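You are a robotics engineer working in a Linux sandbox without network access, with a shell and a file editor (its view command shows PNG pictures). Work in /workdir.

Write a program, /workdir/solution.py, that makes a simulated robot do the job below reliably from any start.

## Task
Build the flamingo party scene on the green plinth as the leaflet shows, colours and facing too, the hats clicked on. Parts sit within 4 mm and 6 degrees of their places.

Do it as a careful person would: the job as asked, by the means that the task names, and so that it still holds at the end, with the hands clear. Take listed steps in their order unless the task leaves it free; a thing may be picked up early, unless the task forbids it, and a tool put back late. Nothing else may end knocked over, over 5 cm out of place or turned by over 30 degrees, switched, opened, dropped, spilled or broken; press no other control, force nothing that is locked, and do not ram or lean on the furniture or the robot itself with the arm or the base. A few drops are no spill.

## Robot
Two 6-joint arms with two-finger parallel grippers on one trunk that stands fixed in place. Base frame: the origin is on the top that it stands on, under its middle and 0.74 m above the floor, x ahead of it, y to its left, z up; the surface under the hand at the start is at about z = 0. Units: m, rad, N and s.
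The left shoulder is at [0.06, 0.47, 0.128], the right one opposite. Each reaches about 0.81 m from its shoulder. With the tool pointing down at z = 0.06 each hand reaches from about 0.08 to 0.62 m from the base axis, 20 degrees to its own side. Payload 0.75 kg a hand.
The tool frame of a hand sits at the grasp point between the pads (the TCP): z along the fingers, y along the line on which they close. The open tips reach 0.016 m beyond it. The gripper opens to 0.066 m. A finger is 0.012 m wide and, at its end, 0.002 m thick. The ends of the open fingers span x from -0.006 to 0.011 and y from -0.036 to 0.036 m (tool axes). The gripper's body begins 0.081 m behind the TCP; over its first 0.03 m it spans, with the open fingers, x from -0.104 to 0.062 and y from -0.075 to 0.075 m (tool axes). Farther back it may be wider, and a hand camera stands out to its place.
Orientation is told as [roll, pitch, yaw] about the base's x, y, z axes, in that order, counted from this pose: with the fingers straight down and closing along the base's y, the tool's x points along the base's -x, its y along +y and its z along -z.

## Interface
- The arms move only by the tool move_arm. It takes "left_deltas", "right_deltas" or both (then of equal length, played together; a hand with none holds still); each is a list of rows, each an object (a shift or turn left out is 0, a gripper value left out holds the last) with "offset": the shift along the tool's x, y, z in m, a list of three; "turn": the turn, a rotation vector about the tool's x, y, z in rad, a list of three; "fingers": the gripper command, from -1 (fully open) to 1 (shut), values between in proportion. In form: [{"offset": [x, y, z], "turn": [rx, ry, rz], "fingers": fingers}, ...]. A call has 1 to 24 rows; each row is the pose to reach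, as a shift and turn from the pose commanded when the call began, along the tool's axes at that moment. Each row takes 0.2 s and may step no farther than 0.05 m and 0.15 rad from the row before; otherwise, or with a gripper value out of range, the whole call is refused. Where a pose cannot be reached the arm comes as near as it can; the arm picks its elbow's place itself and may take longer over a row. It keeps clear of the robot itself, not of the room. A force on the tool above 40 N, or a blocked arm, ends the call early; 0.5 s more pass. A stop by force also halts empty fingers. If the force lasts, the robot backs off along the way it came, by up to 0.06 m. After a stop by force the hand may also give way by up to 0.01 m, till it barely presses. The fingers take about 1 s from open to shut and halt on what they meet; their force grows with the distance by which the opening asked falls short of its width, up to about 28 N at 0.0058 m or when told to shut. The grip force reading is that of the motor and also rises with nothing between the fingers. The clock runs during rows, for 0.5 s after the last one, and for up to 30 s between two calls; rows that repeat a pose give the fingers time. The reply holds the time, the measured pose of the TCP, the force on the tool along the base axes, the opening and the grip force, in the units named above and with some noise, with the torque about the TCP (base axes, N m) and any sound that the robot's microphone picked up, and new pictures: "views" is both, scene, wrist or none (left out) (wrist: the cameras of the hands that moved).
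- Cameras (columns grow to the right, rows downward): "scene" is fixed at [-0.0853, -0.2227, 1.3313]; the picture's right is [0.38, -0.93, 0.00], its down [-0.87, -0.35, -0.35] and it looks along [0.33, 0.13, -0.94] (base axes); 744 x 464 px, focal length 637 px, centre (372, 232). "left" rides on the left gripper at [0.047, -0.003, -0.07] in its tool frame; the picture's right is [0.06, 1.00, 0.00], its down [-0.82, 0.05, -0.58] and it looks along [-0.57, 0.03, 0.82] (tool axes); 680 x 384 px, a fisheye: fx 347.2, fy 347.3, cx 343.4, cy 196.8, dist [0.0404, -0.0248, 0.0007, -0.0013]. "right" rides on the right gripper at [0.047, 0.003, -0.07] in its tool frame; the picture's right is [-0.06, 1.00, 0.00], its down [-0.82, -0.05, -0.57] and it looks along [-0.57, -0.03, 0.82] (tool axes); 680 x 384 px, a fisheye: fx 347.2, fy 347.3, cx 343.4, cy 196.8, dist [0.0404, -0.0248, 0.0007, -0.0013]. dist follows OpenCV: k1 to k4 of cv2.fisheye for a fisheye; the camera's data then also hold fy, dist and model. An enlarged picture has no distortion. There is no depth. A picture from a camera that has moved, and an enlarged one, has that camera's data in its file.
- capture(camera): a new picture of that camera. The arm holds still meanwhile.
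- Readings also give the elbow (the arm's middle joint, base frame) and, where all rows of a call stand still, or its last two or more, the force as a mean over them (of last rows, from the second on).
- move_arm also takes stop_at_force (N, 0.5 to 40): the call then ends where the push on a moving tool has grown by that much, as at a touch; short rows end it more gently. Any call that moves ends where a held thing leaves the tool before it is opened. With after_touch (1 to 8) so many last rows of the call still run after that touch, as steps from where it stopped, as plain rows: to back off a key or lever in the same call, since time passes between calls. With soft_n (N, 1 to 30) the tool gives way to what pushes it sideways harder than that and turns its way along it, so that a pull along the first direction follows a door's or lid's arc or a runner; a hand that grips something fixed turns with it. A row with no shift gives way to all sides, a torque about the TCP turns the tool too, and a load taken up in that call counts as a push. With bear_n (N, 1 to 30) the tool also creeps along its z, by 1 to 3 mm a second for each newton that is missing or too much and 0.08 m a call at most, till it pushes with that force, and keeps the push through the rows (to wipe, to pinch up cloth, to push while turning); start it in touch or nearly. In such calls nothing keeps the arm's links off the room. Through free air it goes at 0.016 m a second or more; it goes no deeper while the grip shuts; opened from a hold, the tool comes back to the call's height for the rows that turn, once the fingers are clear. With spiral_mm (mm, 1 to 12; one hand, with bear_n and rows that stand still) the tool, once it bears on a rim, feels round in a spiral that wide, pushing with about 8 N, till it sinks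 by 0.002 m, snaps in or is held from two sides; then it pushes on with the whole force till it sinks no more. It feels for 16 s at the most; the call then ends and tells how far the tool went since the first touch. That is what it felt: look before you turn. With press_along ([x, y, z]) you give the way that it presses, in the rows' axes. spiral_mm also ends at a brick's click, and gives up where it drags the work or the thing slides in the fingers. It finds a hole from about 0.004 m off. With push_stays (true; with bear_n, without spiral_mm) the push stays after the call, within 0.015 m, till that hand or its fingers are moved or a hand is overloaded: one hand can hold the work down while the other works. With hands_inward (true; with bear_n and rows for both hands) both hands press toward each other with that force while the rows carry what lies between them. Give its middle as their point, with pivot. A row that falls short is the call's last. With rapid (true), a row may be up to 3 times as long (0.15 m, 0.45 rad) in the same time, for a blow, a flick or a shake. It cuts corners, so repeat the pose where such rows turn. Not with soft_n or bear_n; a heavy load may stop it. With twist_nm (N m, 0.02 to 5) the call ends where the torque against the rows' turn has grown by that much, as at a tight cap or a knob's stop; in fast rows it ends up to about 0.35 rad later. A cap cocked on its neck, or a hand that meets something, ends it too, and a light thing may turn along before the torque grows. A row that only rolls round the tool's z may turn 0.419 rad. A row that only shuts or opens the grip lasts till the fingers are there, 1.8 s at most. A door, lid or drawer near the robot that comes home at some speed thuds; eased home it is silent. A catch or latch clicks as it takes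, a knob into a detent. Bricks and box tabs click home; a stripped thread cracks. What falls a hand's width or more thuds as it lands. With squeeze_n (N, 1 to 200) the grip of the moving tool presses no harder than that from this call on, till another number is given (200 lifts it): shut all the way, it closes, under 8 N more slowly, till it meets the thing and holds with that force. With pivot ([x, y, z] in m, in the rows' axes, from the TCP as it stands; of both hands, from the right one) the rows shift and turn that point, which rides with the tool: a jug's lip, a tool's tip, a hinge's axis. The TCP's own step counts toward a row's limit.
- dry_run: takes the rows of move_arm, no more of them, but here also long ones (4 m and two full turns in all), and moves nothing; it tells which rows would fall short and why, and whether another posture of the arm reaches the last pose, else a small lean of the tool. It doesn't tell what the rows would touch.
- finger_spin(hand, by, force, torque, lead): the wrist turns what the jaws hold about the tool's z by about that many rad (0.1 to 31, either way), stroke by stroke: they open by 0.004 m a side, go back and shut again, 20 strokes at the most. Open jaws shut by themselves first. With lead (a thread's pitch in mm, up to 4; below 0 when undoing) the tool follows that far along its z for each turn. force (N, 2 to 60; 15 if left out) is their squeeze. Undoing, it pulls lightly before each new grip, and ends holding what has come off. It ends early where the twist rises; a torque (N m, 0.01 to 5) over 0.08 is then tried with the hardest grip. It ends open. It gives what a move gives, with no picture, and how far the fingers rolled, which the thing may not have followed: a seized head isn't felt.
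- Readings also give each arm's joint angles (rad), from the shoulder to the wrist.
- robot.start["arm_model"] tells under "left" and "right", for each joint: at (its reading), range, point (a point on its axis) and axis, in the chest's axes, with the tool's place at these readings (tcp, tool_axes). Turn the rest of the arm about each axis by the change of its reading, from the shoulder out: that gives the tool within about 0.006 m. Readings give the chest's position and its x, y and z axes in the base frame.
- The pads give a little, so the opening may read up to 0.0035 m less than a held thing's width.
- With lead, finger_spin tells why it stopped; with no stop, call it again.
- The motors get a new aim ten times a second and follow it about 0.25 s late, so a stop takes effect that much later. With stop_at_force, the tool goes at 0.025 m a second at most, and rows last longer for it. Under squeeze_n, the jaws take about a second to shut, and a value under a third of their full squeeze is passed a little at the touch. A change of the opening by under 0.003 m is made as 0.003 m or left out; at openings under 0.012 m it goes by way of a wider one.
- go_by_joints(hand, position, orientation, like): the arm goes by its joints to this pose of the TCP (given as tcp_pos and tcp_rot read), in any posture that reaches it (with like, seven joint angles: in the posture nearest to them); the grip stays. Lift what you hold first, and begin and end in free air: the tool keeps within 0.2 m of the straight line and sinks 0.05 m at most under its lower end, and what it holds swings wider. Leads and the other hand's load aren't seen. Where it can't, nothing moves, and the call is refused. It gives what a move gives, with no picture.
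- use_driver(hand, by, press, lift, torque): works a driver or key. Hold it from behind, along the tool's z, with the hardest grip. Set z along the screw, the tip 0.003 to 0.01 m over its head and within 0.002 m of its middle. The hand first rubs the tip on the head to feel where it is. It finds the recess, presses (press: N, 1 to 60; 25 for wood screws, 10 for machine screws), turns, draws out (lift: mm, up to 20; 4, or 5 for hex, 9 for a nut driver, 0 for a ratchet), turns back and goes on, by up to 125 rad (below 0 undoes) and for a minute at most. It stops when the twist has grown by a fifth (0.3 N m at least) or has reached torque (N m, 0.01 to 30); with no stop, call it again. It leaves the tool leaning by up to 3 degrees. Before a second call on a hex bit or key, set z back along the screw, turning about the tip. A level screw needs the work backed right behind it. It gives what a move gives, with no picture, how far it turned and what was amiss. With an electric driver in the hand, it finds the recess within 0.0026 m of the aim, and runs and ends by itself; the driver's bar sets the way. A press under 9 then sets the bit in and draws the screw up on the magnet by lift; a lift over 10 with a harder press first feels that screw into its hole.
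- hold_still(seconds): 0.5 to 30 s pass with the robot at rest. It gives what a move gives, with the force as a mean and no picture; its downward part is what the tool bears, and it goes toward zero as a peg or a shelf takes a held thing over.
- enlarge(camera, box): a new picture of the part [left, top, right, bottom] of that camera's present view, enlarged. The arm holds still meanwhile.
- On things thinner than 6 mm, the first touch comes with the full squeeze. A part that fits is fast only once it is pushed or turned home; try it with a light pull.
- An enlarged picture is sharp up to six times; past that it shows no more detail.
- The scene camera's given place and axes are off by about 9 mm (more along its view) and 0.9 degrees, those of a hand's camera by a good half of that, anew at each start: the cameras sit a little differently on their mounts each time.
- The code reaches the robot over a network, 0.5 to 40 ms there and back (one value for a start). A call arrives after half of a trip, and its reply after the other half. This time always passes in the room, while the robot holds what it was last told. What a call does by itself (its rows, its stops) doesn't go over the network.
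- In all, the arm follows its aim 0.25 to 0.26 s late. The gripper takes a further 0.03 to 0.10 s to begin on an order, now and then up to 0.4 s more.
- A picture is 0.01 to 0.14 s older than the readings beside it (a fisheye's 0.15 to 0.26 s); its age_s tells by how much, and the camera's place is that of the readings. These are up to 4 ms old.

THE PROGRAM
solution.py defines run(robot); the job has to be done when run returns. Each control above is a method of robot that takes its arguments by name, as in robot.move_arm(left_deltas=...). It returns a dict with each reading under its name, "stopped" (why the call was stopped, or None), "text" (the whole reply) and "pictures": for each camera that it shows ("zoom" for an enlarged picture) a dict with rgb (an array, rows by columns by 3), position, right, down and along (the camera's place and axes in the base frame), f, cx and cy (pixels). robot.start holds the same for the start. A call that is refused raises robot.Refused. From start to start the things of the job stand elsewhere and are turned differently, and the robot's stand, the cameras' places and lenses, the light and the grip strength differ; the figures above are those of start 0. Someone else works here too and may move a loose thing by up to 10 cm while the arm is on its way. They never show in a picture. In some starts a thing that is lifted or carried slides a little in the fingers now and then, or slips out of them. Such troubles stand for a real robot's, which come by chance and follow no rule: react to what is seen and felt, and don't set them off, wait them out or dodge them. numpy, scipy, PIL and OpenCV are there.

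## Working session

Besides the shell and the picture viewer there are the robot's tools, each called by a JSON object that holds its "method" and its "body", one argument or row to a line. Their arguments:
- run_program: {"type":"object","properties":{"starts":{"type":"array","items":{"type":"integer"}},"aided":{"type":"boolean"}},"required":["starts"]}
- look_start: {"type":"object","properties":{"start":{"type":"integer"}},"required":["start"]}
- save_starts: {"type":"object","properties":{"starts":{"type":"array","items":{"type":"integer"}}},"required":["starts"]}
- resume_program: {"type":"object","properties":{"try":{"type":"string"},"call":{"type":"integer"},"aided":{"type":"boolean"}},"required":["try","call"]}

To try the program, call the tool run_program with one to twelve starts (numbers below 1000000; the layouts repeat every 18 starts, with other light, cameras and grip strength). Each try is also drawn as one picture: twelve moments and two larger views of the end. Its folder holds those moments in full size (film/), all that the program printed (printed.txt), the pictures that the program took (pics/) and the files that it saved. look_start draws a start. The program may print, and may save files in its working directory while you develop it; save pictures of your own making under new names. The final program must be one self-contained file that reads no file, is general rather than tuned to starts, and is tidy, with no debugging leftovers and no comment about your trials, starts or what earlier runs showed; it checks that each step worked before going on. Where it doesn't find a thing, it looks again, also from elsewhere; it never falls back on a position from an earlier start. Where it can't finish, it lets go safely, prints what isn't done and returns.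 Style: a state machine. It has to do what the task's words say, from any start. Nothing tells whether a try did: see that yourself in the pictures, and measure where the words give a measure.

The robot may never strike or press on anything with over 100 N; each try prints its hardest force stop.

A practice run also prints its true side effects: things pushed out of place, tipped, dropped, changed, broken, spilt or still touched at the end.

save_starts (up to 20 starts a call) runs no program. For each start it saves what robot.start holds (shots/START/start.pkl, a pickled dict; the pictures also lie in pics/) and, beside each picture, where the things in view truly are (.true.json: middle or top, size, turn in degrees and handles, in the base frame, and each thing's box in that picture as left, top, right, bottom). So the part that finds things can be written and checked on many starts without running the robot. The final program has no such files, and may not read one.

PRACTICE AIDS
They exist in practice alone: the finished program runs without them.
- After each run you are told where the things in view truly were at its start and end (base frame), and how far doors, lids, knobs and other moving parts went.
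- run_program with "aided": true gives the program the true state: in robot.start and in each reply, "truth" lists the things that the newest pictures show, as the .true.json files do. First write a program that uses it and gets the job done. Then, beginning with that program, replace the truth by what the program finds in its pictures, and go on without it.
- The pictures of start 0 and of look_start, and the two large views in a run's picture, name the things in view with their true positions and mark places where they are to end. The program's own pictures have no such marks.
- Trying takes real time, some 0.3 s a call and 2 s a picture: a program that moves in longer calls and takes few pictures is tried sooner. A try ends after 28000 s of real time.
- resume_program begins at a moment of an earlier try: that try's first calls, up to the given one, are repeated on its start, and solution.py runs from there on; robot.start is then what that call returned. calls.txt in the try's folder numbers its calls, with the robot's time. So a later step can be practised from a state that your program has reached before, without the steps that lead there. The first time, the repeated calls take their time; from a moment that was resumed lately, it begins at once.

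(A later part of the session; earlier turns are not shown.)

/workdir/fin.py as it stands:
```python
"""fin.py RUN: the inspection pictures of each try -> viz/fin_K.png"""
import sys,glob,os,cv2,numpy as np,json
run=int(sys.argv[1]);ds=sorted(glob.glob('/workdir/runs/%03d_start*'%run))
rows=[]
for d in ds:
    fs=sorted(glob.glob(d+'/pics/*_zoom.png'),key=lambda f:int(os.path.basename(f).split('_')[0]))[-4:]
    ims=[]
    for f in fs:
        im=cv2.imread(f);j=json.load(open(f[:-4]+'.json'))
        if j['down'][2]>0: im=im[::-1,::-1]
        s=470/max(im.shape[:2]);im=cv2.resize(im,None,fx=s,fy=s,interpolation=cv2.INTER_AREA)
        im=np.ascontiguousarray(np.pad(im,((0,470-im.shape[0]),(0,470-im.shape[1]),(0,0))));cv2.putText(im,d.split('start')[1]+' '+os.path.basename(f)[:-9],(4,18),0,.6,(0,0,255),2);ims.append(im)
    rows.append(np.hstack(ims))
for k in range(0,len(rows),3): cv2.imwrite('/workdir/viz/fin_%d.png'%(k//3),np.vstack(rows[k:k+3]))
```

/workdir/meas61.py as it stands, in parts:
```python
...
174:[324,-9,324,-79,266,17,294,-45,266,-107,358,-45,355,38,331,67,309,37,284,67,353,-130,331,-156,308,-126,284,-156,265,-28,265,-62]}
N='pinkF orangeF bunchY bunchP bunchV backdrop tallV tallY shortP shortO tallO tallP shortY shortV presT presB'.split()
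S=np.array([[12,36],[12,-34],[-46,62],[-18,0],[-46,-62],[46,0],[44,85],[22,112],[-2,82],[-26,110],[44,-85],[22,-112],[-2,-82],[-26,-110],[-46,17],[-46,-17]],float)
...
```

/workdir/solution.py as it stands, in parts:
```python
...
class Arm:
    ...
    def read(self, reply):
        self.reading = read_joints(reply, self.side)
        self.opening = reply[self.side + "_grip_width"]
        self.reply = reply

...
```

{"method": "run_program", "body": {
  "starts": [180,181,182,183,184,185,186,187,188,189,190,191]
}}

```text
start 180: the program ran to its end; ended at 1407 s after 769 calls; force stops 0; side effects: none; picture: runs/064_start180/film.png
truly, at the start (base frame, m): flamingo figure middle [0.427, 0.23, 0.067], turned -90.0 degrees; flamingo figure middle [0.427, 0.15, 0.061], turned -90.0 degrees; balloon bunch middle [0.377, 0.23, 0.03], turned -90.0 degrees; balloon bunch middle [0.377, 0.15, 0.03], turned -90.0 degrees; balloon bunch middle [0.327, 0.19, 0.03], turned -90.0 degrees; backdrop middle [0.477, 0.19, 0.091], turned -90.0 degrees; tall balloon middle [0.427, -0.346, 0.065], turned -90.0 degrees; tall balloon middle [0.467, -0.224, 0.065], turned -90.0 degrees; short balloon middle [0.394, -0.36, 0.026], turned -59.0 degrees; short balloon middle [0.484, -0.373, 0.011], turned 122.0 degrees; tall balloon middle [0.466, -0.304, 0.065], turned -90.0 degrees; tall balloon middle [0.428, -0.264, 0.065], turned -90.0 degrees; short balloon middle [0.315, -0.21, 0.013], turned 158.0 degrees; short balloon middle [0.433, -0.148, 0.013], turned -61.0 degrees; toy present middle [0.239, -0.387, 0.014], turned 92.0 degrees; toy present middle [0.234, -0.215, 0.02], turned 71.0 degrees
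truly, at the end (base frame, m): flamingo figure middle [0.324, -0.008, 0.071], turned -90.0 degrees; flamingo figure middle [0.323, -0.078, 0.065], turned 90.0 degrees; balloon bunch middle [0.266, 0.018, 0.034], turned -90.0 degrees; balloon bunch middle [0.293, -0.044, 0.034], turned -90.0 degrees; balloon bunch middle [0.265, -0.106, 0.034], turned -90.0 degrees; backdrop middle [0.356, -0.044, 0.095], turned -90.0 degrees; tall balloon middle [0.356, 0.038, 0.069], turned -59.0 degrees; tall balloon middle [0.331, 0.068, 0.069], turned -15.0 degrees; short balloon middle [0.31, 0.036, 0.049], turned -42.0 degrees; short balloon middle [0.287, 0.067, 0.049], turned 95.0 degrees; tall balloon middle [0.355, -0.132, 0.069], turned -75.0 degrees; tall balloon middle [0.334, -0.159, 0.069], turned -75.0 degrees; short balloon middle [0.309, -0.127, 0.049], turned 31.0 degrees; short balloon middle [0.285, -0.154, 0.049], turned 98.0 degrees; toy present middle [0.266, -0.028, 0.026], turned 178.0 degrees; toy present middle [0.266, -0.061, 0.026], turned 89.0 degrees
The scene is built.

start 181: the program ran to its end; ended at 1695 s after 930 calls; force stops 0; side effects: none; picture: runs/064_start181/film.png
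truly, at the start (base frame, m): flamingo figure middle [0.427, 0.23, 0.067], turned -90.0 degrees; flamingo figure middle [0.427, 0.15, 0.061], turned -90.0 degrees; balloon bunch middle [0.377, 0.23, 0.03], turned -90.0 degrees; balloon bunch middle [0.377, 0.15, 0.03], turned -90.0 degrees; balloon bunch middle [0.327, 0.19, 0.03], turned -90.0 degrees; backdrop middle [0.477, 0.19, 0.091], turned -90.0 degrees; tall balloon middle [0.426, -0.346, 0.065], turned -90.0 degrees; tall balloon middle [0.468, -0.224, 0.065], turned -90.0 degrees; short balloon middle [0.421, -0.385, 0.007], turned 81.0 degrees; short balloon middle [0.33, -0.305, 0.027], turned -51.0 degrees; tall balloon middle [0.466, -0.304, 0.065], turned -90.0 degrees; tall balloon middle [0.427, -0.264, 0.065], turned -90.0 degrees; short balloon middle [0.424, -0.17, 0.013], turned 35.0 degrees; short balloon middle [0.514, -0.083, 0.011], turned -119.0 degrees; toy present middle [0.214, -0.357, 0.02], turned -32.0 degrees; toy present middle [0.289, -0.194, 0.02], turned -26.0 degrees
truly, at the end (base frame, m): flamingo figure middle [0.324, -0.008, 0.071], turned -90.0 degrees; flamingo figure middle [0.323, -0.078, 0.065], turned 90.0 degrees; balloon bunch middle [0.265, 0.018, 0.034], turned -90.0 degrees; balloon bunch middle [0.293, -0.044, 0.034], turned -90.0 degrees; balloon bunch middle [0.265, -0.105, 0.034], turned -90.0 degrees; backdrop middle [0.36, -0.044, 0.095], turned -90.0 degrees; tall balloon middle [0.356, 0.038, 0.069], turned -42.0 degrees; tall balloon middle [0.334, 0.065, 0.069], turned -11.0 degrees; short balloon middle [0.311, 0.038, 0.049], turned 178.0 degrees; short balloon middle [0.287, 0.065, 0.049], turned -94.0 degrees; tall balloon middle [0.355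, -0.126, 0.069], turned -75.0 degrees; tall balloon middle [0.332, -0.154, 0.069], turned -75.0 degrees; short balloon middle [0.309, -0.127, 0.049], turned -148.0 degrees; short balloon middle [0.285, -0.154, 0.049], turned 89.0 degrees; toy present middle [0.265, -0.027, 0.026], turned -1.0 degrees; toy present middle [0.266, -0.06, 0.026], turned -1.0 degrees
The scene is built.

start 182: the program ran to its end; ended at 1444 s after 830 calls; force stops 0; side effects: none; picture: runs/064_start182/film.png
truly, at the start (base frame, m): flamingo figure middle [0.427, 0.23, 0.067], turned -90.0 degrees; flamingo figure middle [0.427, 0.15, 0.061], turned -90.0 degrees; balloon bunch middle [0.377, 0.23, 0.03], turned -90.0 degrees; balloon bunch middle [0.377, 0.15, 0.03], turned -90.0 degrees; balloon bunch middle [0.327, 0.19, 0.03], turned -90.0 degrees; backdrop middle [0.477, 0.19, 0.091], turned -90.0 degrees; tall balloon middle [0.426, -0.346, 0.065], turned -90.0 degrees; tall balloon middle [0.468, -0.224, 0.065], turned -90.0 degrees; short balloon middle [0.519, -0.309, 0.009], turned 18.0 degrees; short balloon middle [0.371, -0.415, 0.007], turned -83.0 degrees; tall balloon middle [0.466, -0.304, 0.065], turned -90.0 degrees; tall balloon middle [0.427, -0.264, 0.065], turned -90.0 degrees; short balloon middle [0.444, -0.118, 0.013], turned 137.0 degrees; short balloon middle [0.49, 0.005, 0.013], turned -26.0 degrees; toy present middle [0.302, -0.318, 0.02], turned -111.0 degrees; toy present middle [0.115, -0.157, 0.014], turned 80.0 degrees
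truly, at the end (base frame, m): flamingo figure middle [0.323, -0.01, 0.071], turned -90.0 degrees; flamingo figure middle [0.322, -0.079, 0.065], turned 90.0 degrees; balloon bunch middle [0.264, 0.017, 0.034], turned -90.0 degrees; balloon bunch middle [0.293, -0.045, 0.034], turned -90.0 degrees; balloon bunch middle [0.264, -0.107, 0.034], turned -90.0 degrees; backdrop middle [0.354, -0.045, 0.095], turned -90.0 degrees; tall balloon middle [0.354, 0.037, 0.069], turned -85.0 degrees; tall balloon middle [0.331, 0.063, 0.069], turned -137.0 degrees; short balloon middle [0.308, 0.035, 0.049], turned -168.0 degrees; short balloon middle [0.286, 0.066, 0.049], turned 2.0 degrees; tall balloon middle [0.354, -0.134, 0.069], turned -75.0 degrees; tall balloon middle [0.33, -0.158, 0.069], turned -75.0 degrees; short balloon middle [0.308, -0.128, 0.049], turned 61.0 degrees; short balloon middle [0.285, -0.156, 0.049], turned 87.0 degrees; toy present middle [0.265, -0.029, 0.026], turned -90.0 degrees; toy present middle [0.265, -0.063, 0.026], turned 91.0 degrees
The scene is built.

start 183: the program ran to its end; ended at 1433 s after 794 calls; force stops 0; side effects: none; picture: runs/064_start183/film.png
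truly, at the start (base frame, m): flamingo figure middle [0.427, 0.23, 0.067], turned -90.0 degrees; flamingo figure middle [0.427, 0.15, 0.061], turned -90.0 degrees; balloon bunch middle [0.377, 0.23, 0.03], turned -90.0 degrees; balloon bunch middle [0.377, 0.15, 0.03], turned -90.0 degrees; balloon bunch middle [0.327, 0.19, 0.03], turned -90.0 degrees; backdrop middle [0.477, 0.19, 0.091], turned -90.0 degrees; tall balloon middle [0.426, -0.346, 0.065], turned -90.0 degrees; tall balloon middle [0.468, -0.224, 0.065], turned -90.0 degrees; short balloon middle [0.523, -0.395, 0.007], turned 104.0 degrees; short balloon middle [0.349, -0.385, 0.007], turned -79.0 degrees; tall balloon middle [0.466, -0.304, 0.065], turned -90.0 degrees; tall balloon middle [0.427, -0.264, 0.065], turned -90.0 degrees; short balloon middle [0.465, -0.065, 0.013], turned -32.0 degrees; short balloon middle [0.407, -0.149, 0.013], turned -29.0 degrees; toy present middle [0.261, -0.391, 0.008], turned -4.0 degrees; toy present middle [0.185, -0.173, 0.014], turned 91.0 degrees
truly, at the end (base frame, m): flamingo figure middle [0.324, -0.009, 0.071], turned -90.0 degrees; flamingo figure middle [0.324, -0.078, 0.065], turned 90.0 degrees; balloon bunch middle [0.266, 0.018, 0.034], turned -90.0 degrees; balloon bunch middle [0.294, -0.044, 0.034], turned -90.0 degrees; balloon bunch middle [0.266, -0.106, 0.034], turned -90.0 degrees; backdrop middle [0.36, -0.045, 0.095], turned -90.0 degrees; tall balloon middle [0.358, 0.039, 0.069], turned -39.0 degrees; tall balloon middle [0.336, 0.067, 0.069], turned -58.0 degrees; short balloon middle [0.311, 0.036, 0.049], turned -178.0 degrees; short balloon middle [0.286, 0.065, 0.049], turned 121.0 degrees; tall balloon middle [0.357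, -0.127, 0.069], turned -76.0 degrees; tall balloon middle [0.337, -0.157, 0.069], turned -75.0 degrees; short balloon middle [0.31, -0.128, 0.049], turned 176.0 degrees; short balloon middle [0.284, -0.155, 0.049], turned 85.0 degrees; toy present middle [0.265, -0.028, 0.026], turned 89.0 degrees; toy present middle [0.265, -0.062, 0.026], turned 90.0 degrees
The scene is built.

start 184: the program ran to its end; ended at 1396 s after 759 calls; force stops 0; side effects: none; picture: runs/064_start184/film.png
truly, at the start (base frame, m): flamingo figure middle [0.427, 0.23, 0.067], turned -90.0 degrees; flamingo figure middle [0.427, 0.15, 0.061], turned -90.0 degrees; balloon bunch middle [0.377, 0.23, 0.03], turned -90.0 degrees; balloon bunch middle [0.377, 0.15, 0.03], turned -90.0 degrees; balloon bunch middle [0.327, 0.19, 0.03], turned -90.0 degrees; backdrop middle [0.477, 0.19, 0.091], turned -90.0 degrees; tall balloon middle [0.426, -0.346, 0.065], turned -90.0 degrees; tall balloon middle [0.468, -0.224, 0.065], turned -90.0 degrees; short balloon middle [0.499, -0.37, 0.009], turned -31.0 degrees; short balloon middle [0.34, -0.377, 0.01], turned 72.0 degrees; tall balloon middle [0.466, -0.304, 0.065], turned -90.0 degrees; tall balloon middle [0.427, -0.264, 0.065], turned -90.0 degrees; short balloon middle [0.321, -0.234, 0.023], turned 136.0 degrees; short balloon middle [0.416, 0.024, 0.013], turned -128.0 degrees; toy present middle [0.221, -0.329, 0.02], turned 26.0 degrees; toy present middle [0.221, -0.2, 0.02], turned -114.0 degrees
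truly, at the end (base frame, m): flamingo figure middle [0.323, -0.01, 0.071], turned -91.0 degrees; flamingo figure middle [0.323, -0.079, 0.065], turned 90.0 degrees; balloon bunch middle [0.265, 0.016, 0.034], turned -91.0 degrees; balloon bunch middle [0.293, -0.046, 0.034], turned -90.0 degrees; balloon bunch middle [0.265, -0.108, 0.034], turned -90.0 degrees; backdrop middle [0.357, -0.045, 0.095], turned -90.0 degrees; tall balloon middle [0.356, 0.037, 0.069], turned -57.0 degrees; tall balloon middle [0.332, 0.063, 0.069], turned -108.0 degrees; short balloon middle [0.308, 0.037, 0.049], turned 146.0 degrees; short balloon middle [0.285, 0.064, 0.049], turned 131.0 degrees; tall balloon middle [0.353, -0.13, 0.069], turned -81.0 degrees; tall balloon middle [0.333, -0.155, 0.069], turned -75.0 degrees; short balloon middle [0.308, -0.128, 0.049], turned 99.0 degrees; short balloon middle [0.285, -0.156, 0.049], turned 59.0 degrees; toy present middle [0.264, -0.029, 0.026], turned 90.0 degrees; toy present middle [0.265, -0.063, 0.026], turned -91.0 degrees
The scene is built.

start 185: the program ran to its end; ended at 1397 s after 788 calls; force stops 0; side effects: none; picture: runs/064_start185/film.png
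truly, at the start (base frame, m): flamingo figure middle [0.427, 0.23, 0.067], turned -90.0 degrees; flamingo figure middle [0.427, 0.15, 0.061], turned -90.0 degrees; balloon bunch middle [0.377, 0.23, 0.03], turned -90.0 degrees; balloon bunch middle [0.377, 0.15, 0.03], turned -90.0 degrees; balloon bunch middle [0.327, 0.19, 0.03], turned -90.0 degrees; backdrop middle [0.477, 0.19, 0.091], turned -90.0 degrees; tall balloon middle [0.426, -0.346, 0.065], turned -90.0 degrees; tall balloon middle [0.468, -0.224, 0.065], turned -90.0 degrees; short balloon middle [0.505, -0.356, 0.012], turned 177.0 degrees; short balloon middle [0.302, -0.266, 0.013], turned 164.0 degrees; tall balloon middle [0.466, -0.304, 0.065], turned -90.0 degrees; tall balloon middle [0.427, -0.264, 0.065], turned -90.0 degrees; short balloon middle [0.342, -0.265, 0.045], turned -90.0 degrees; short balloon middle [0.46, 0.026, 0.013], turned -59.0 degrees; toy present middle [0.291, -0.408, 0.014], turned 65.0 degrees; toy present middle [0.282, -0.195, 0.02], turned -125.0 degrees
truly, at the end (base frame, m): flamingo figure middle [0.324, -0.008, 0.071], turned -90.0 degrees; flamingo figure middle [0.323, -0.077, 0.065], turned 90.0 degrees; balloon bunch middle [0.266, 0.018, 0.034], turned -90.0 degrees; balloon bunch middle [0.294, -0.044, 0.034], turned -90.0 degrees; balloon bunch middle [0.266, -0.106, 0.034], turned -90.0 degrees; backdrop middle [0.356, -0.044, 0.095], turned -90.0 degrees; tall balloon middle [0.358, 0.042, 0.069], turned -59.0 degrees; tall balloon middle [0.335, 0.065, 0.069], turned -105.0 degrees; short balloon middle [0.311, 0.039, 0.049], turned 11.0 degrees; short balloon middle [0.286, 0.066, 0.049], turned 12.0 degrees; tall balloon middle [0.355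, -0.132, 0.069], turned -75.0 degrees; tall balloon middle [0.337, -0.156, 0.069], turned -75.0 degrees; short balloon middle [0.31, -0.126, 0.049], turned -60.0 degrees; short balloon middle [0.286, -0.152, 0.049], turned -165.0 degrees; toy present middle [0.265, -0.028, 0.026], turned 180.0 degrees; toy present middle [0.265, -0.061, 0.026], turned -91.0 degrees
The scene is built.

start 186: the program ran to its end; ended at 1566 s after 878 calls; force stops 0; side effects: none; picture: runs/064_start186/film.png
truly, at the start (base frame, m): flamingo figure middle [0.427, 0.23, 0.067], turned -90.0 degrees; flamingo figure middle [0.427, 0.15, 0.061], turned -90.0 degrees; balloon bunch middle [0.377, 0.23, 0.03], turned -90.0 degrees; balloon bunch middle [0.377, 0.15, 0.03], turned -90.0 degrees; balloon bunch middle [0.327, 0.19, 0.03], turned -90.0 degrees; backdrop middle [0.477, 0.19, 0.091], turned -90.0 degrees; tall balloon middle [0.427, -0.346, 0.065], turned -90.0 degrees; tall balloon middle [0.468, -0.223, 0.065], turned -90.0 degrees; short balloon middle [0.354, -0.31, 0.029], turned -162.0 degrees; short balloon middle [0.301, -0.26, 0.013], turned -30.0 degrees; tall balloon middle [0.466, -0.304, 0.065], turned -90.0 degrees; tall balloon middle [0.428, -0.264, 0.065], turned -90.0 degrees; short balloon middle [0.489, 0.006, 0.013], turned -155.0 degrees; short balloon middle [0.438, -0.09, 0.013], turned 80.0 degrees; toy present middle [0.202, -0.386, 0.014], turned -46.0 degrees; toy present middle [0.133, -0.163, 0.014], turned -53.0 degrees
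truly, at the end (base frame, m): flamingo figure middle [0.323, -0.008, 0.071], turned -91.0 degrees; flamingo figure middle [0.323, -0.078, 0.065], turned 90.0 degrees; balloon bunch middle [0.266, 0.017, 0.034], turned -90.0 degrees; balloon bunch middle [0.294, -0.045, 0.034], turned -90.0 degrees; balloon bunch middle [0.266, -0.107, 0.034], turned -90.0 degrees; backdrop middle [0.36, -0.044, 0.095], turned -90.0 degrees; tall balloon middle [0.355, 0.038, 0.069], turned -58.0 degrees; tall balloon middle [0.331, 0.067, 0.069], turned 0.0 degrees; short balloon middle [0.309, 0.036, 0.049], turned -74.0 degrees; short balloon middle [0.286, 0.065, 0.049], turned 104.0 degrees; tall balloon middle [0.353, -0.131, 0.069], turned -75.0 degrees; tall balloon middle [0.335, -0.159, 0.069], turned -60.0 degrees; short balloon middle [0.308, -0.125, 0.049], turned 76.0 degrees; short balloon middle [0.286, -0.155, 0.049], turned 84.0 degrees; toy present middle [0.265, -0.028, 0.026], turned 0.0 degrees; toy present middle [0.266, -0.062, 0.026], turned -1.0 degrees
The scene is built.

start 187: the program ran to its end; ended at 1399 s after 771 calls; force stops 0; side effects: none; picture: runs/064_start187/film.png
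truly, at the start (base frame, m): flamingo figure middle [0.427, 0.23, 0.067], turned -90.0 degrees; flamingo figure middle [0.427, 0.15, 0.061], turned -90.0 degrees; balloon bunch middle [0.377, 0.23, 0.03], turned -90.0 degrees; balloon bunch middle [0.377, 0.15, 0.03], turned -90.0 degrees; balloon bunch middle [0.327, 0.19, 0.03], turned -90.0 degrees; backdrop middle [0.477, 0.19, 0.091], turned -90.0 degrees; tall balloon middle [0.426, -0.346, 0.065], turned -90.0 degrees; tall balloon middle [0.468, -0.224, 0.065], turned -90.0 degrees; short balloon middle [0.501, -0.381, 0.009], turned -33.0 degrees; short balloon middle [0.344, -0.387, 0.007], turned 91.0 degrees; tall balloon middle [0.466, -0.304, 0.065], turned -90.0 degrees; tall balloon middle [0.427, -0.264, 0.065], turned -90.0 degrees; short balloon middle [0.48, -0.147, 0.013], turned 33.0 degrees; short balloon middle [0.426, 0.025, 0.013], turned -13.0 degrees; toy present middle [0.209, -0.384, 0.014], turned -31.0 degrees; toy present middle [0.181, -0.223, 0.008], turned 93.0 degrees
truly, at the end (base frame, m): flamingo figure middle [0.324, -0.009, 0.071], turned -90.0 degrees; flamingo figure middle [0.324, -0.079, 0.065], turned 90.0 degrees; balloon bunch middle [0.266, 0.017, 0.034], turned -90.0 degrees; balloon bunch middle [0.294, -0.045, 0.034], turned -90.0 degrees; balloon bunch middle [0.266, -0.107, 0.034], turned -90.0 degrees; backdrop middle [0.358, -0.045, 0.095], turned -90.0 degrees; tall balloon middle [0.356, 0.038, 0.069], turned -59.0 degrees; tall balloon middle [0.335, 0.069, 0.069], turned 0.0 degrees; short balloon middle [0.311, 0.038, 0.049], turned -174.0 degrees; short balloon middle [0.284, 0.064, 0.049], turned 105.0 degrees; tall balloon middle [0.353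, -0.13, 0.069], turned -75.0 degrees; tall balloon middle [0.332, -0.157, 0.069], turned -61.0 degrees; short balloon middle [0.31, -0.128, 0.049], turned -146.0 degrees; short balloon middle [0.286, -0.155, 0.049], turned 114.0 degrees; toy present middle [0.266, -0.028, 0.026], turned 0.0 degrees; toy present middle [0.265, -0.062, 0.026], turned -90.0 degrees
The scene is built.

start 188: the program ran to its end; ended at 1363 s after 757 calls; force stops 0; side effects: none; picture: runs/064_start188/film.png
truly, at the start (base frame, m): flamingo figure middle [0.427, 0.23, 0.067], turned -90.0 degrees; flamingo figure middle [0.427, 0.15, 0.061], turned -90.0 degrees; balloon bunch middle [0.377, 0.23, 0.03], turned -90.0 degrees; balloon bunch middle [0.377, 0.15, 0.03], turned -90.0 degrees; balloon bunch middle [0.327, 0.19, 0.03], turned -90.0 degrees; backdrop middle [0.477, 0.19, 0.091], turned -90.0 degrees; tall balloon middle [0.427, -0.346, 0.065], turned -90.0 degrees; tall balloon middle [0.468, -0.223, 0.065], turned -90.0 degrees; short balloon middle [0.301, -0.271, 0.013], turned 14.0 degrees; short balloon middle [0.322, -0.372, 0.011], turned -114.0 degrees; tall balloon middle [0.466, -0.304, 0.065], turned -90.0 degrees; tall balloon middle [0.428, -0.264, 0.065], turned -90.0 degrees; short balloon middle [0.466, 0.063, 0.013], turned -49.0 degrees; short balloon middle [0.466, -0.026, 0.013], turned 45.0 degrees; toy present middle [0.183, -0.381, 0.008], turned -31.0 degrees; toy present middle [0.17, -0.225, 0.014], turned -123.0 degrees
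truly, at the end (base frame, m): flamingo figure middle [0.324, -0.009, 0.071], turned -90.0 degrees; flamingo figure middle [0.323, -0.079, 0.065], turned 90.0 degrees; balloon bunch middle [0.265, 0.017, 0.034], turned -90.0 degrees; balloon bunch middle [0.294, -0.045, 0.034], turned -90.0 degrees; balloon bunch middle [0.266, -0.107, 0.034], turned -90.0 degrees; backdrop middle [0.358, -0.044, 0.095], turned -90.0 degrees; tall balloon middle [0.358, 0.04, 0.069], turned -58.0 degrees; tall balloon middle [0.331, 0.067, 0.069], turned -139.0 degrees; short balloon middle [0.309, 0.037, 0.049], turned -144.0 degrees; short balloon middle [0.287, 0.064, 0.049], turned 102.0 degrees; tall balloon middle [0.356, -0.133, 0.069], turned -75.0 degrees; tall balloon middle [0.334, -0.16, 0.069], turned -74.0 degrees; short balloon middle [0.31, -0.127, 0.049], turned -164.0 degrees; short balloon middle [0.285, -0.153, 0.049], turned 102.0 degrees; toy present middle [0.265, -0.028, 0.026], turned 180.0 degrees; toy present middle [0.265, -0.062, 0.026], turned -91.0 degrees
The scene is built.

start 189: the program ran to its end; ended at 1296 s after 709 calls; force stops 0; side effects: none; picture: runs/064_start189/film.png
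truly, at the start (base frame, m): flamingo figure middle [0.427, 0.23, 0.067], turned -90.0 degrees; flamingo figure middle [0.427, 0.15, 0.061], turned -90.0 degrees; balloon bunch middle [0.377, 0.23, 0.03], turned -90.0 degrees; balloon bunch middle [0.377, 0.15, 0.03], turned -90.0 degrees; balloon bunch middle [0.327, 0.19, 0.03], turned -90.0 degrees; backdrop middle [0.477, 0.19, 0.091], turned -90.0 degrees; tall balloon middle [0.426, -0.346, 0.065], turned -90.0 degrees; tall balloon middle [0.468, -0.224, 0.065], turned -90.0 degrees; short balloon middle [0.321, -0.365, 0.012], turned -134.0 degrees; short balloon middle [0.52, -0.365, 0.011], turned -155.0 degrees; tall balloon middle [0.466, -0.304, 0.065], turned -90.0 degrees; tall balloon middle [0.427, -0.264, 0.065], turned -90.0 degrees; short balloon middle [0.499, 0.007, 0.011], turned 82.0 degrees; short balloon middle [0.432, -0.137, 0.013], turned 35.0 degrees; toy present middle [0.228, -0.414, 0.014], turned 161.0 degrees; toy present middle [0.216, -0.181, 0.02], turned 27.0 degrees
truly, at the end (base frame, m): flamingo figure middle [0.324, -0.009, 0.071], turned -90.0 degrees; flamingo figure middle [0.324, -0.079, 0.065], turned 90.0 degrees; balloon bunch middle [0.266, 0.018, 0.034], turned -90.0 degrees; balloon bunch middle [0.294, -0.045, 0.034], turned -90.0 degrees; balloon bunch middle [0.266, -0.107, 0.034], turned -90.0 degrees; backdrop middle [0.356, -0.044, 0.095], turned -90.0 degrees; tall balloon middle [0.357, 0.038, 0.069], turned -59.0 degrees; tall balloon middle [0.336, 0.067, 0.069], turned -57.0 degrees; short balloon middle [0.31, 0.037, 0.049], turned -166.0 degrees; short balloon middle [0.285, 0.064, 0.049], turned 101.0 degrees; tall balloon middle [0.359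, -0.13, 0.069], turned -75.0 degrees; tall balloon middle [0.337, -0.157, 0.069], turned -76.0 degrees; short balloon middle [0.311, -0.128, 0.049], turned 28.0 degrees; short balloon middle [0.286, -0.156, 0.049], turned 98.0 degrees; toy present middle [0.266, -0.028, 0.026], turned -90.0 degrees; toy present middle [0.266, -0.062, 0.026], turned 89.0 degrees
The scene is built.

start 190: the program ran to its end; ended at 1376 s after 748 calls; force stops 0; side effects: none; picture: runs/064_start190/film.png
truly, at the start (base frame, m): flamingo figure middle [0.427, 0.23, 0.067], turned -90.0 degrees; flamingo figure middle [0.427, 0.15, 0.061], turned -90.0 degrees; balloon bunch middle [0.377, 0.23, 0.03], turned -90.0 degrees; balloon bunch middle [0.377, 0.15, 0.03], turned -90.0 degrees; balloon bunch middle [0.327, 0.19, 0.03], turned -90.0 degrees; backdrop middle [0.477, 0.19, 0.091], turned -90.0 degrees; tall balloon middle [0.426, -0.346, 0.065], turned -90.0 degrees; tall balloon middle [0.468, -0.224, 0.065], turned -90.0 degrees; short balloon middle [0.507, -0.32, 0.012], turned -159.0 degrees; short balloon middle [0.308, -0.369, 0.009], turned 25.0 degrees; tall balloon middle [0.466, -0.304, 0.065], turned -90.0 degrees; tall balloon middle [0.427, -0.264, 0.065], turned -90.0 degrees; short balloon middle [0.461, -0.157, 0.013], turned 80.0 degrees; short balloon middle [0.477, 0.069, 0.013], turned -137.0 degrees; toy present middle [0.253, -0.363, 0.02], turned 104.0 degrees; toy present middle [0.24, -0.27, 0.02], turned -49.0 degrees
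truly, at the end (base frame, m): flamingo figure middle [0.324, -0.009, 0.071], turned -90.0 degrees; flamingo figure middle [0.324, -0.079, 0.065], turned 90.0 degrees; balloon bunch middle [0.266, 0.017, 0.034], turned -90.0 degrees; balloon bunch middle [0.294, -0.045, 0.034], turned -89.0 degrees; balloon bunch middle [0.266, -0.107, 0.034], turned -90.0 degrees; backdrop middle [0.356, -0.045, 0.095], turned -90.0 degrees; tall balloon middle [0.358, 0.039, 0.069], turned -59.0 degrees; tall balloon middle [0.334, 0.069, 0.069], turned 0.0 degrees; short balloon middle [0.309, 0.039, 0.049], turned -170.0 degrees; short balloon middle [0.285, 0.064, 0.049], turned 156.0 degrees; tall balloon middle [0.359, -0.13, 0.069], turned -75.0 degrees; tall balloon middle [0.337, -0.157, 0.069], turned -72.0 degrees; short balloon middle [0.311, -0.128, 0.049], turned 90.0 degrees; short balloon middle [0.286, -0.155, 0.049], turned 158.0 degrees; toy present middle [0.265, -0.028, 0.026], turned -180.0 degrees; toy present middle [0.266, -0.062, 0.026], turned 0.0 degrees
The scene is built.

start 191: the program ran to its end; ended at 1291 s after 713 calls; force stops 0; side effects: none; picture: runs/064_start191/film.png
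truly, at the start (base frame, m): flamingo figure middle [0.427, 0.23, 0.067], turned -90.0 degrees; flamingo figure middle [0.427, 0.15, 0.061], turned -90.0 degrees; balloon bunch middle [0.377, 0.23, 0.03], turned -90.0 degrees; balloon bunch middle [0.377, 0.15, 0.03], turned -90.0 degrees; balloon bunch middle [0.327, 0.19, 0.03], turned -90.0 degrees; backdrop middle [0.477, 0.19, 0.091], turned -90.0 degrees; tall balloon middle [0.427, -0.346, 0.065], turned -90.0 degrees; tall balloon middle [0.468, -0.223, 0.065], turned -90.0 degrees; short balloon middle [0.382, -0.305, 0.045], turned -90.0 degrees; short balloon middle [0.487, -0.413, 0.007], turned 83.0 degrees; tall balloon middle [0.466, -0.304, 0.065], turned -90.0 degrees; tall balloon middle [0.428, -0.264, 0.065], turned -90.0 degrees; short balloon middle [0.455, -0.122, 0.013], turned 49.0 degrees; short balloon middle [0.336, -0.205, 0.024], turned 84.0 degrees; toy present middle [0.226, -0.327, 0.02], turned 25.0 degrees; toy present middle [0.229, -0.204, 0.02], turned 37.0 degrees
truly, at the end (base frame, m): flamingo figure middle [0.324, -0.009, 0.071], turned -90.0 degrees; flamingo figure middle [0.324, -0.079, 0.065], turned 91.0 degrees; balloon bunch middle [0.266, 0.017, 0.034], turned -90.0 degrees; balloon bunch middle [0.294, -0.045, 0.034], turned -90.0 degrees; balloon bunch middle [0.266, -0.107, 0.034], turned -90.0 degrees; backdrop middle [0.356, -0.045, 0.095], turned -90.0 degrees; tall balloon middle [0.354, 0.039, 0.069], turned -60.0 degrees; tall balloon middle [0.337, 0.068, 0.069], turned -15.0 degrees; short balloon middle [0.31, 0.037, 0.049], turned -61.0 degrees; short balloon middle [0.286, 0.065, 0.049], turned -115.0 degrees; tall balloon middle [0.359,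 -0.13, 0.069], turned -75.0 degrees; tall balloon middle [0.337, -0.157, 0.069], turned -75.0 degrees; short balloon middle [0.312, -0.126, 0.049], turned 87.0 degrees; short balloon middle [0.287, -0.155, 0.049], turned -105.0 degrees; toy present middle [0.266, -0.028, 0.026], turned 90.0 degrees; toy present middle [0.266, -0.062, 0.026], turned 90.0 degrees
The scene is built.
```

```bash
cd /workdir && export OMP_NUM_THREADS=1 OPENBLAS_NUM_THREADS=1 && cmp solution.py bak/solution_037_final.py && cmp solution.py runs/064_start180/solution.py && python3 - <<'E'
s=open('meas61.py').read()
D='''D={180:[324,-8,323,-78,266,18,293,-44,265,-106,356,-44,356,38,331,68,310,36,287,67,355,-132,334,-159,309,-127,285,-154,266,-28,266,-61],
181:[324,-8,323,-78,265,18,293,-44,265,-105,360,-44,356,38,334,65,311,38,287,65,355,-126,332,-154,309,-127,285,-154,265,-27,266,-60],
182:[323,-10,322,-79,264,17,293,-45,264,-107,354,-45,354,37,331,63,308,35,286,66,354,-134,330,-158,308,-128,285,-156,265,-29,265,-63],
183:[324,-9,324,-78,266,18,294,-44,266,-106,360,-45,358,39,336,67,311,36,286,65,357,-127,337,-157,310,-128,284,-155,265,-28,265,-62],
184:[323,-10,323,-79,265,16,293,-46,265,-108,357,-45,356,37,332,63,308,37,285,64,353,-130,333,-155,308,-128,285,-156,264,-29,265,-63],
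185:[324,-8,323,-77,266,18,294,-44,266,-106,356,-44,358,42,335,65,311,39,286,66,355,-132,337,-156,310,-126,286,-152,265,-28,265,-61],
186:[323,-8,323,-78,266,17,294,-45,266,-107,360,-44,355,38,331,67,309,36,286,65,353,-131,335,-159,308,-125,286,-155,265,-28,266,-62],
187:[324,-9,324,-79,266,17,294,-45,266,-107,358,-45,356,38,335,69,311,38,284,64,353,-130,332,-157,310,-128,286,-155,266,-28,265,-62],
188:[324,-9,323,-79,265,17,294,-45,266,-107,358,-44,358,40,331,67,309,37,287,64,356,-133,334,-160,310,-127,285,-153,265,-28,265,-62],
189:[324,-9,324,-79,266,18,294,-45,266,-107,356,-44,357,38,336,67,310,37,285,64,359,-130,337,-157,311,-128,286,-156,266,-28,266,-62],
190:[324,-9,324,-79,266,17,294,-45,266,-107,356,-45,358,39,334,69,309,39,285,64,359,-130,337,-157,311,-128,286,-155,265,-28,266,-62],
191:[324,-9,324,-79,266,17,294,-45,266,-107,356,-45,354,39,337,68,310,37,286,65,359,-130,337,-157,312,-126,287,-155,266,-28,266,-62]}
'''
a=s.index('D={');b=s.index("N='pinkF")
open('meas64.py','w').write(s[:a]+D+s[b:])
E
python3 meas64.py | awk '{print $1, $(NF-2), $(NF-1), $NF}'; python3 fin.py 64; cat tz.py
```

```text
pinkF shortV presT presB
180 max 2.9 tallY
181 max 3.1 tallY
182 max 3.9 tallY
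183 max 3.6 tallP
184 max 3.4 tallY
185 max 3.4 tallY
186 max 3.6 tallO
187 max 2.6 tallO
188 max 3.4 tallO
189 max 2.7 tallO
190 max 2.9 tallO
191 max 3.2 tallY
"""tz.py RUN START [cols] [w]: all pictures after the survey, small -> viz/z_START.png"""
import sys,glob,os,cv2,numpy as np,json
run,s=map(int,sys.argv[1:3]);cols=int(sys.argv[3]) if len(sys.argv)>3 else 14;w=int(sys.argv[4]) if len(sys.argv)>4 else 140
d='/workdir/runs/%03d_start%d'%(run,s)
fs=sorted(glob.glob(d+'/pics/*.png'),key=lambda f:int(os.path.basename(f).split('_')[0]))
fs=fs[[i for i,f in enumerate(fs) if 'zoom' in f][0]:]
ims=[]
for f in fs:
    im=cv2.imread(f);j=json.load(open(f[:-4]+'.json'))
    if j['down'][2]>0: im=im[::-1,::-1]
    k=w/max(im.shape[:2]);im=cv2.resize(im,None,fx=k,fy=k,interpolation=cv2.INTER_AREA)[:w,:w]
    im=np.ascontiguousarray(np.pad(im,((0,w-im.shape[0]),(0,w-im.shape[1]),(0,0))));cv2.putText(im,os.path.basename(f).split('_')[0],(2,12),0,.45,(0,0,255),1);ims.append(im)
while len(ims)%cols: ims.append(ims[0]*0)
cv2.imwrite('/workdir/viz/z_%d.png'%s,np.vstack([np.hstack(ims[i:i+cols]) for i in range(0,len(ims),cols)]))
```

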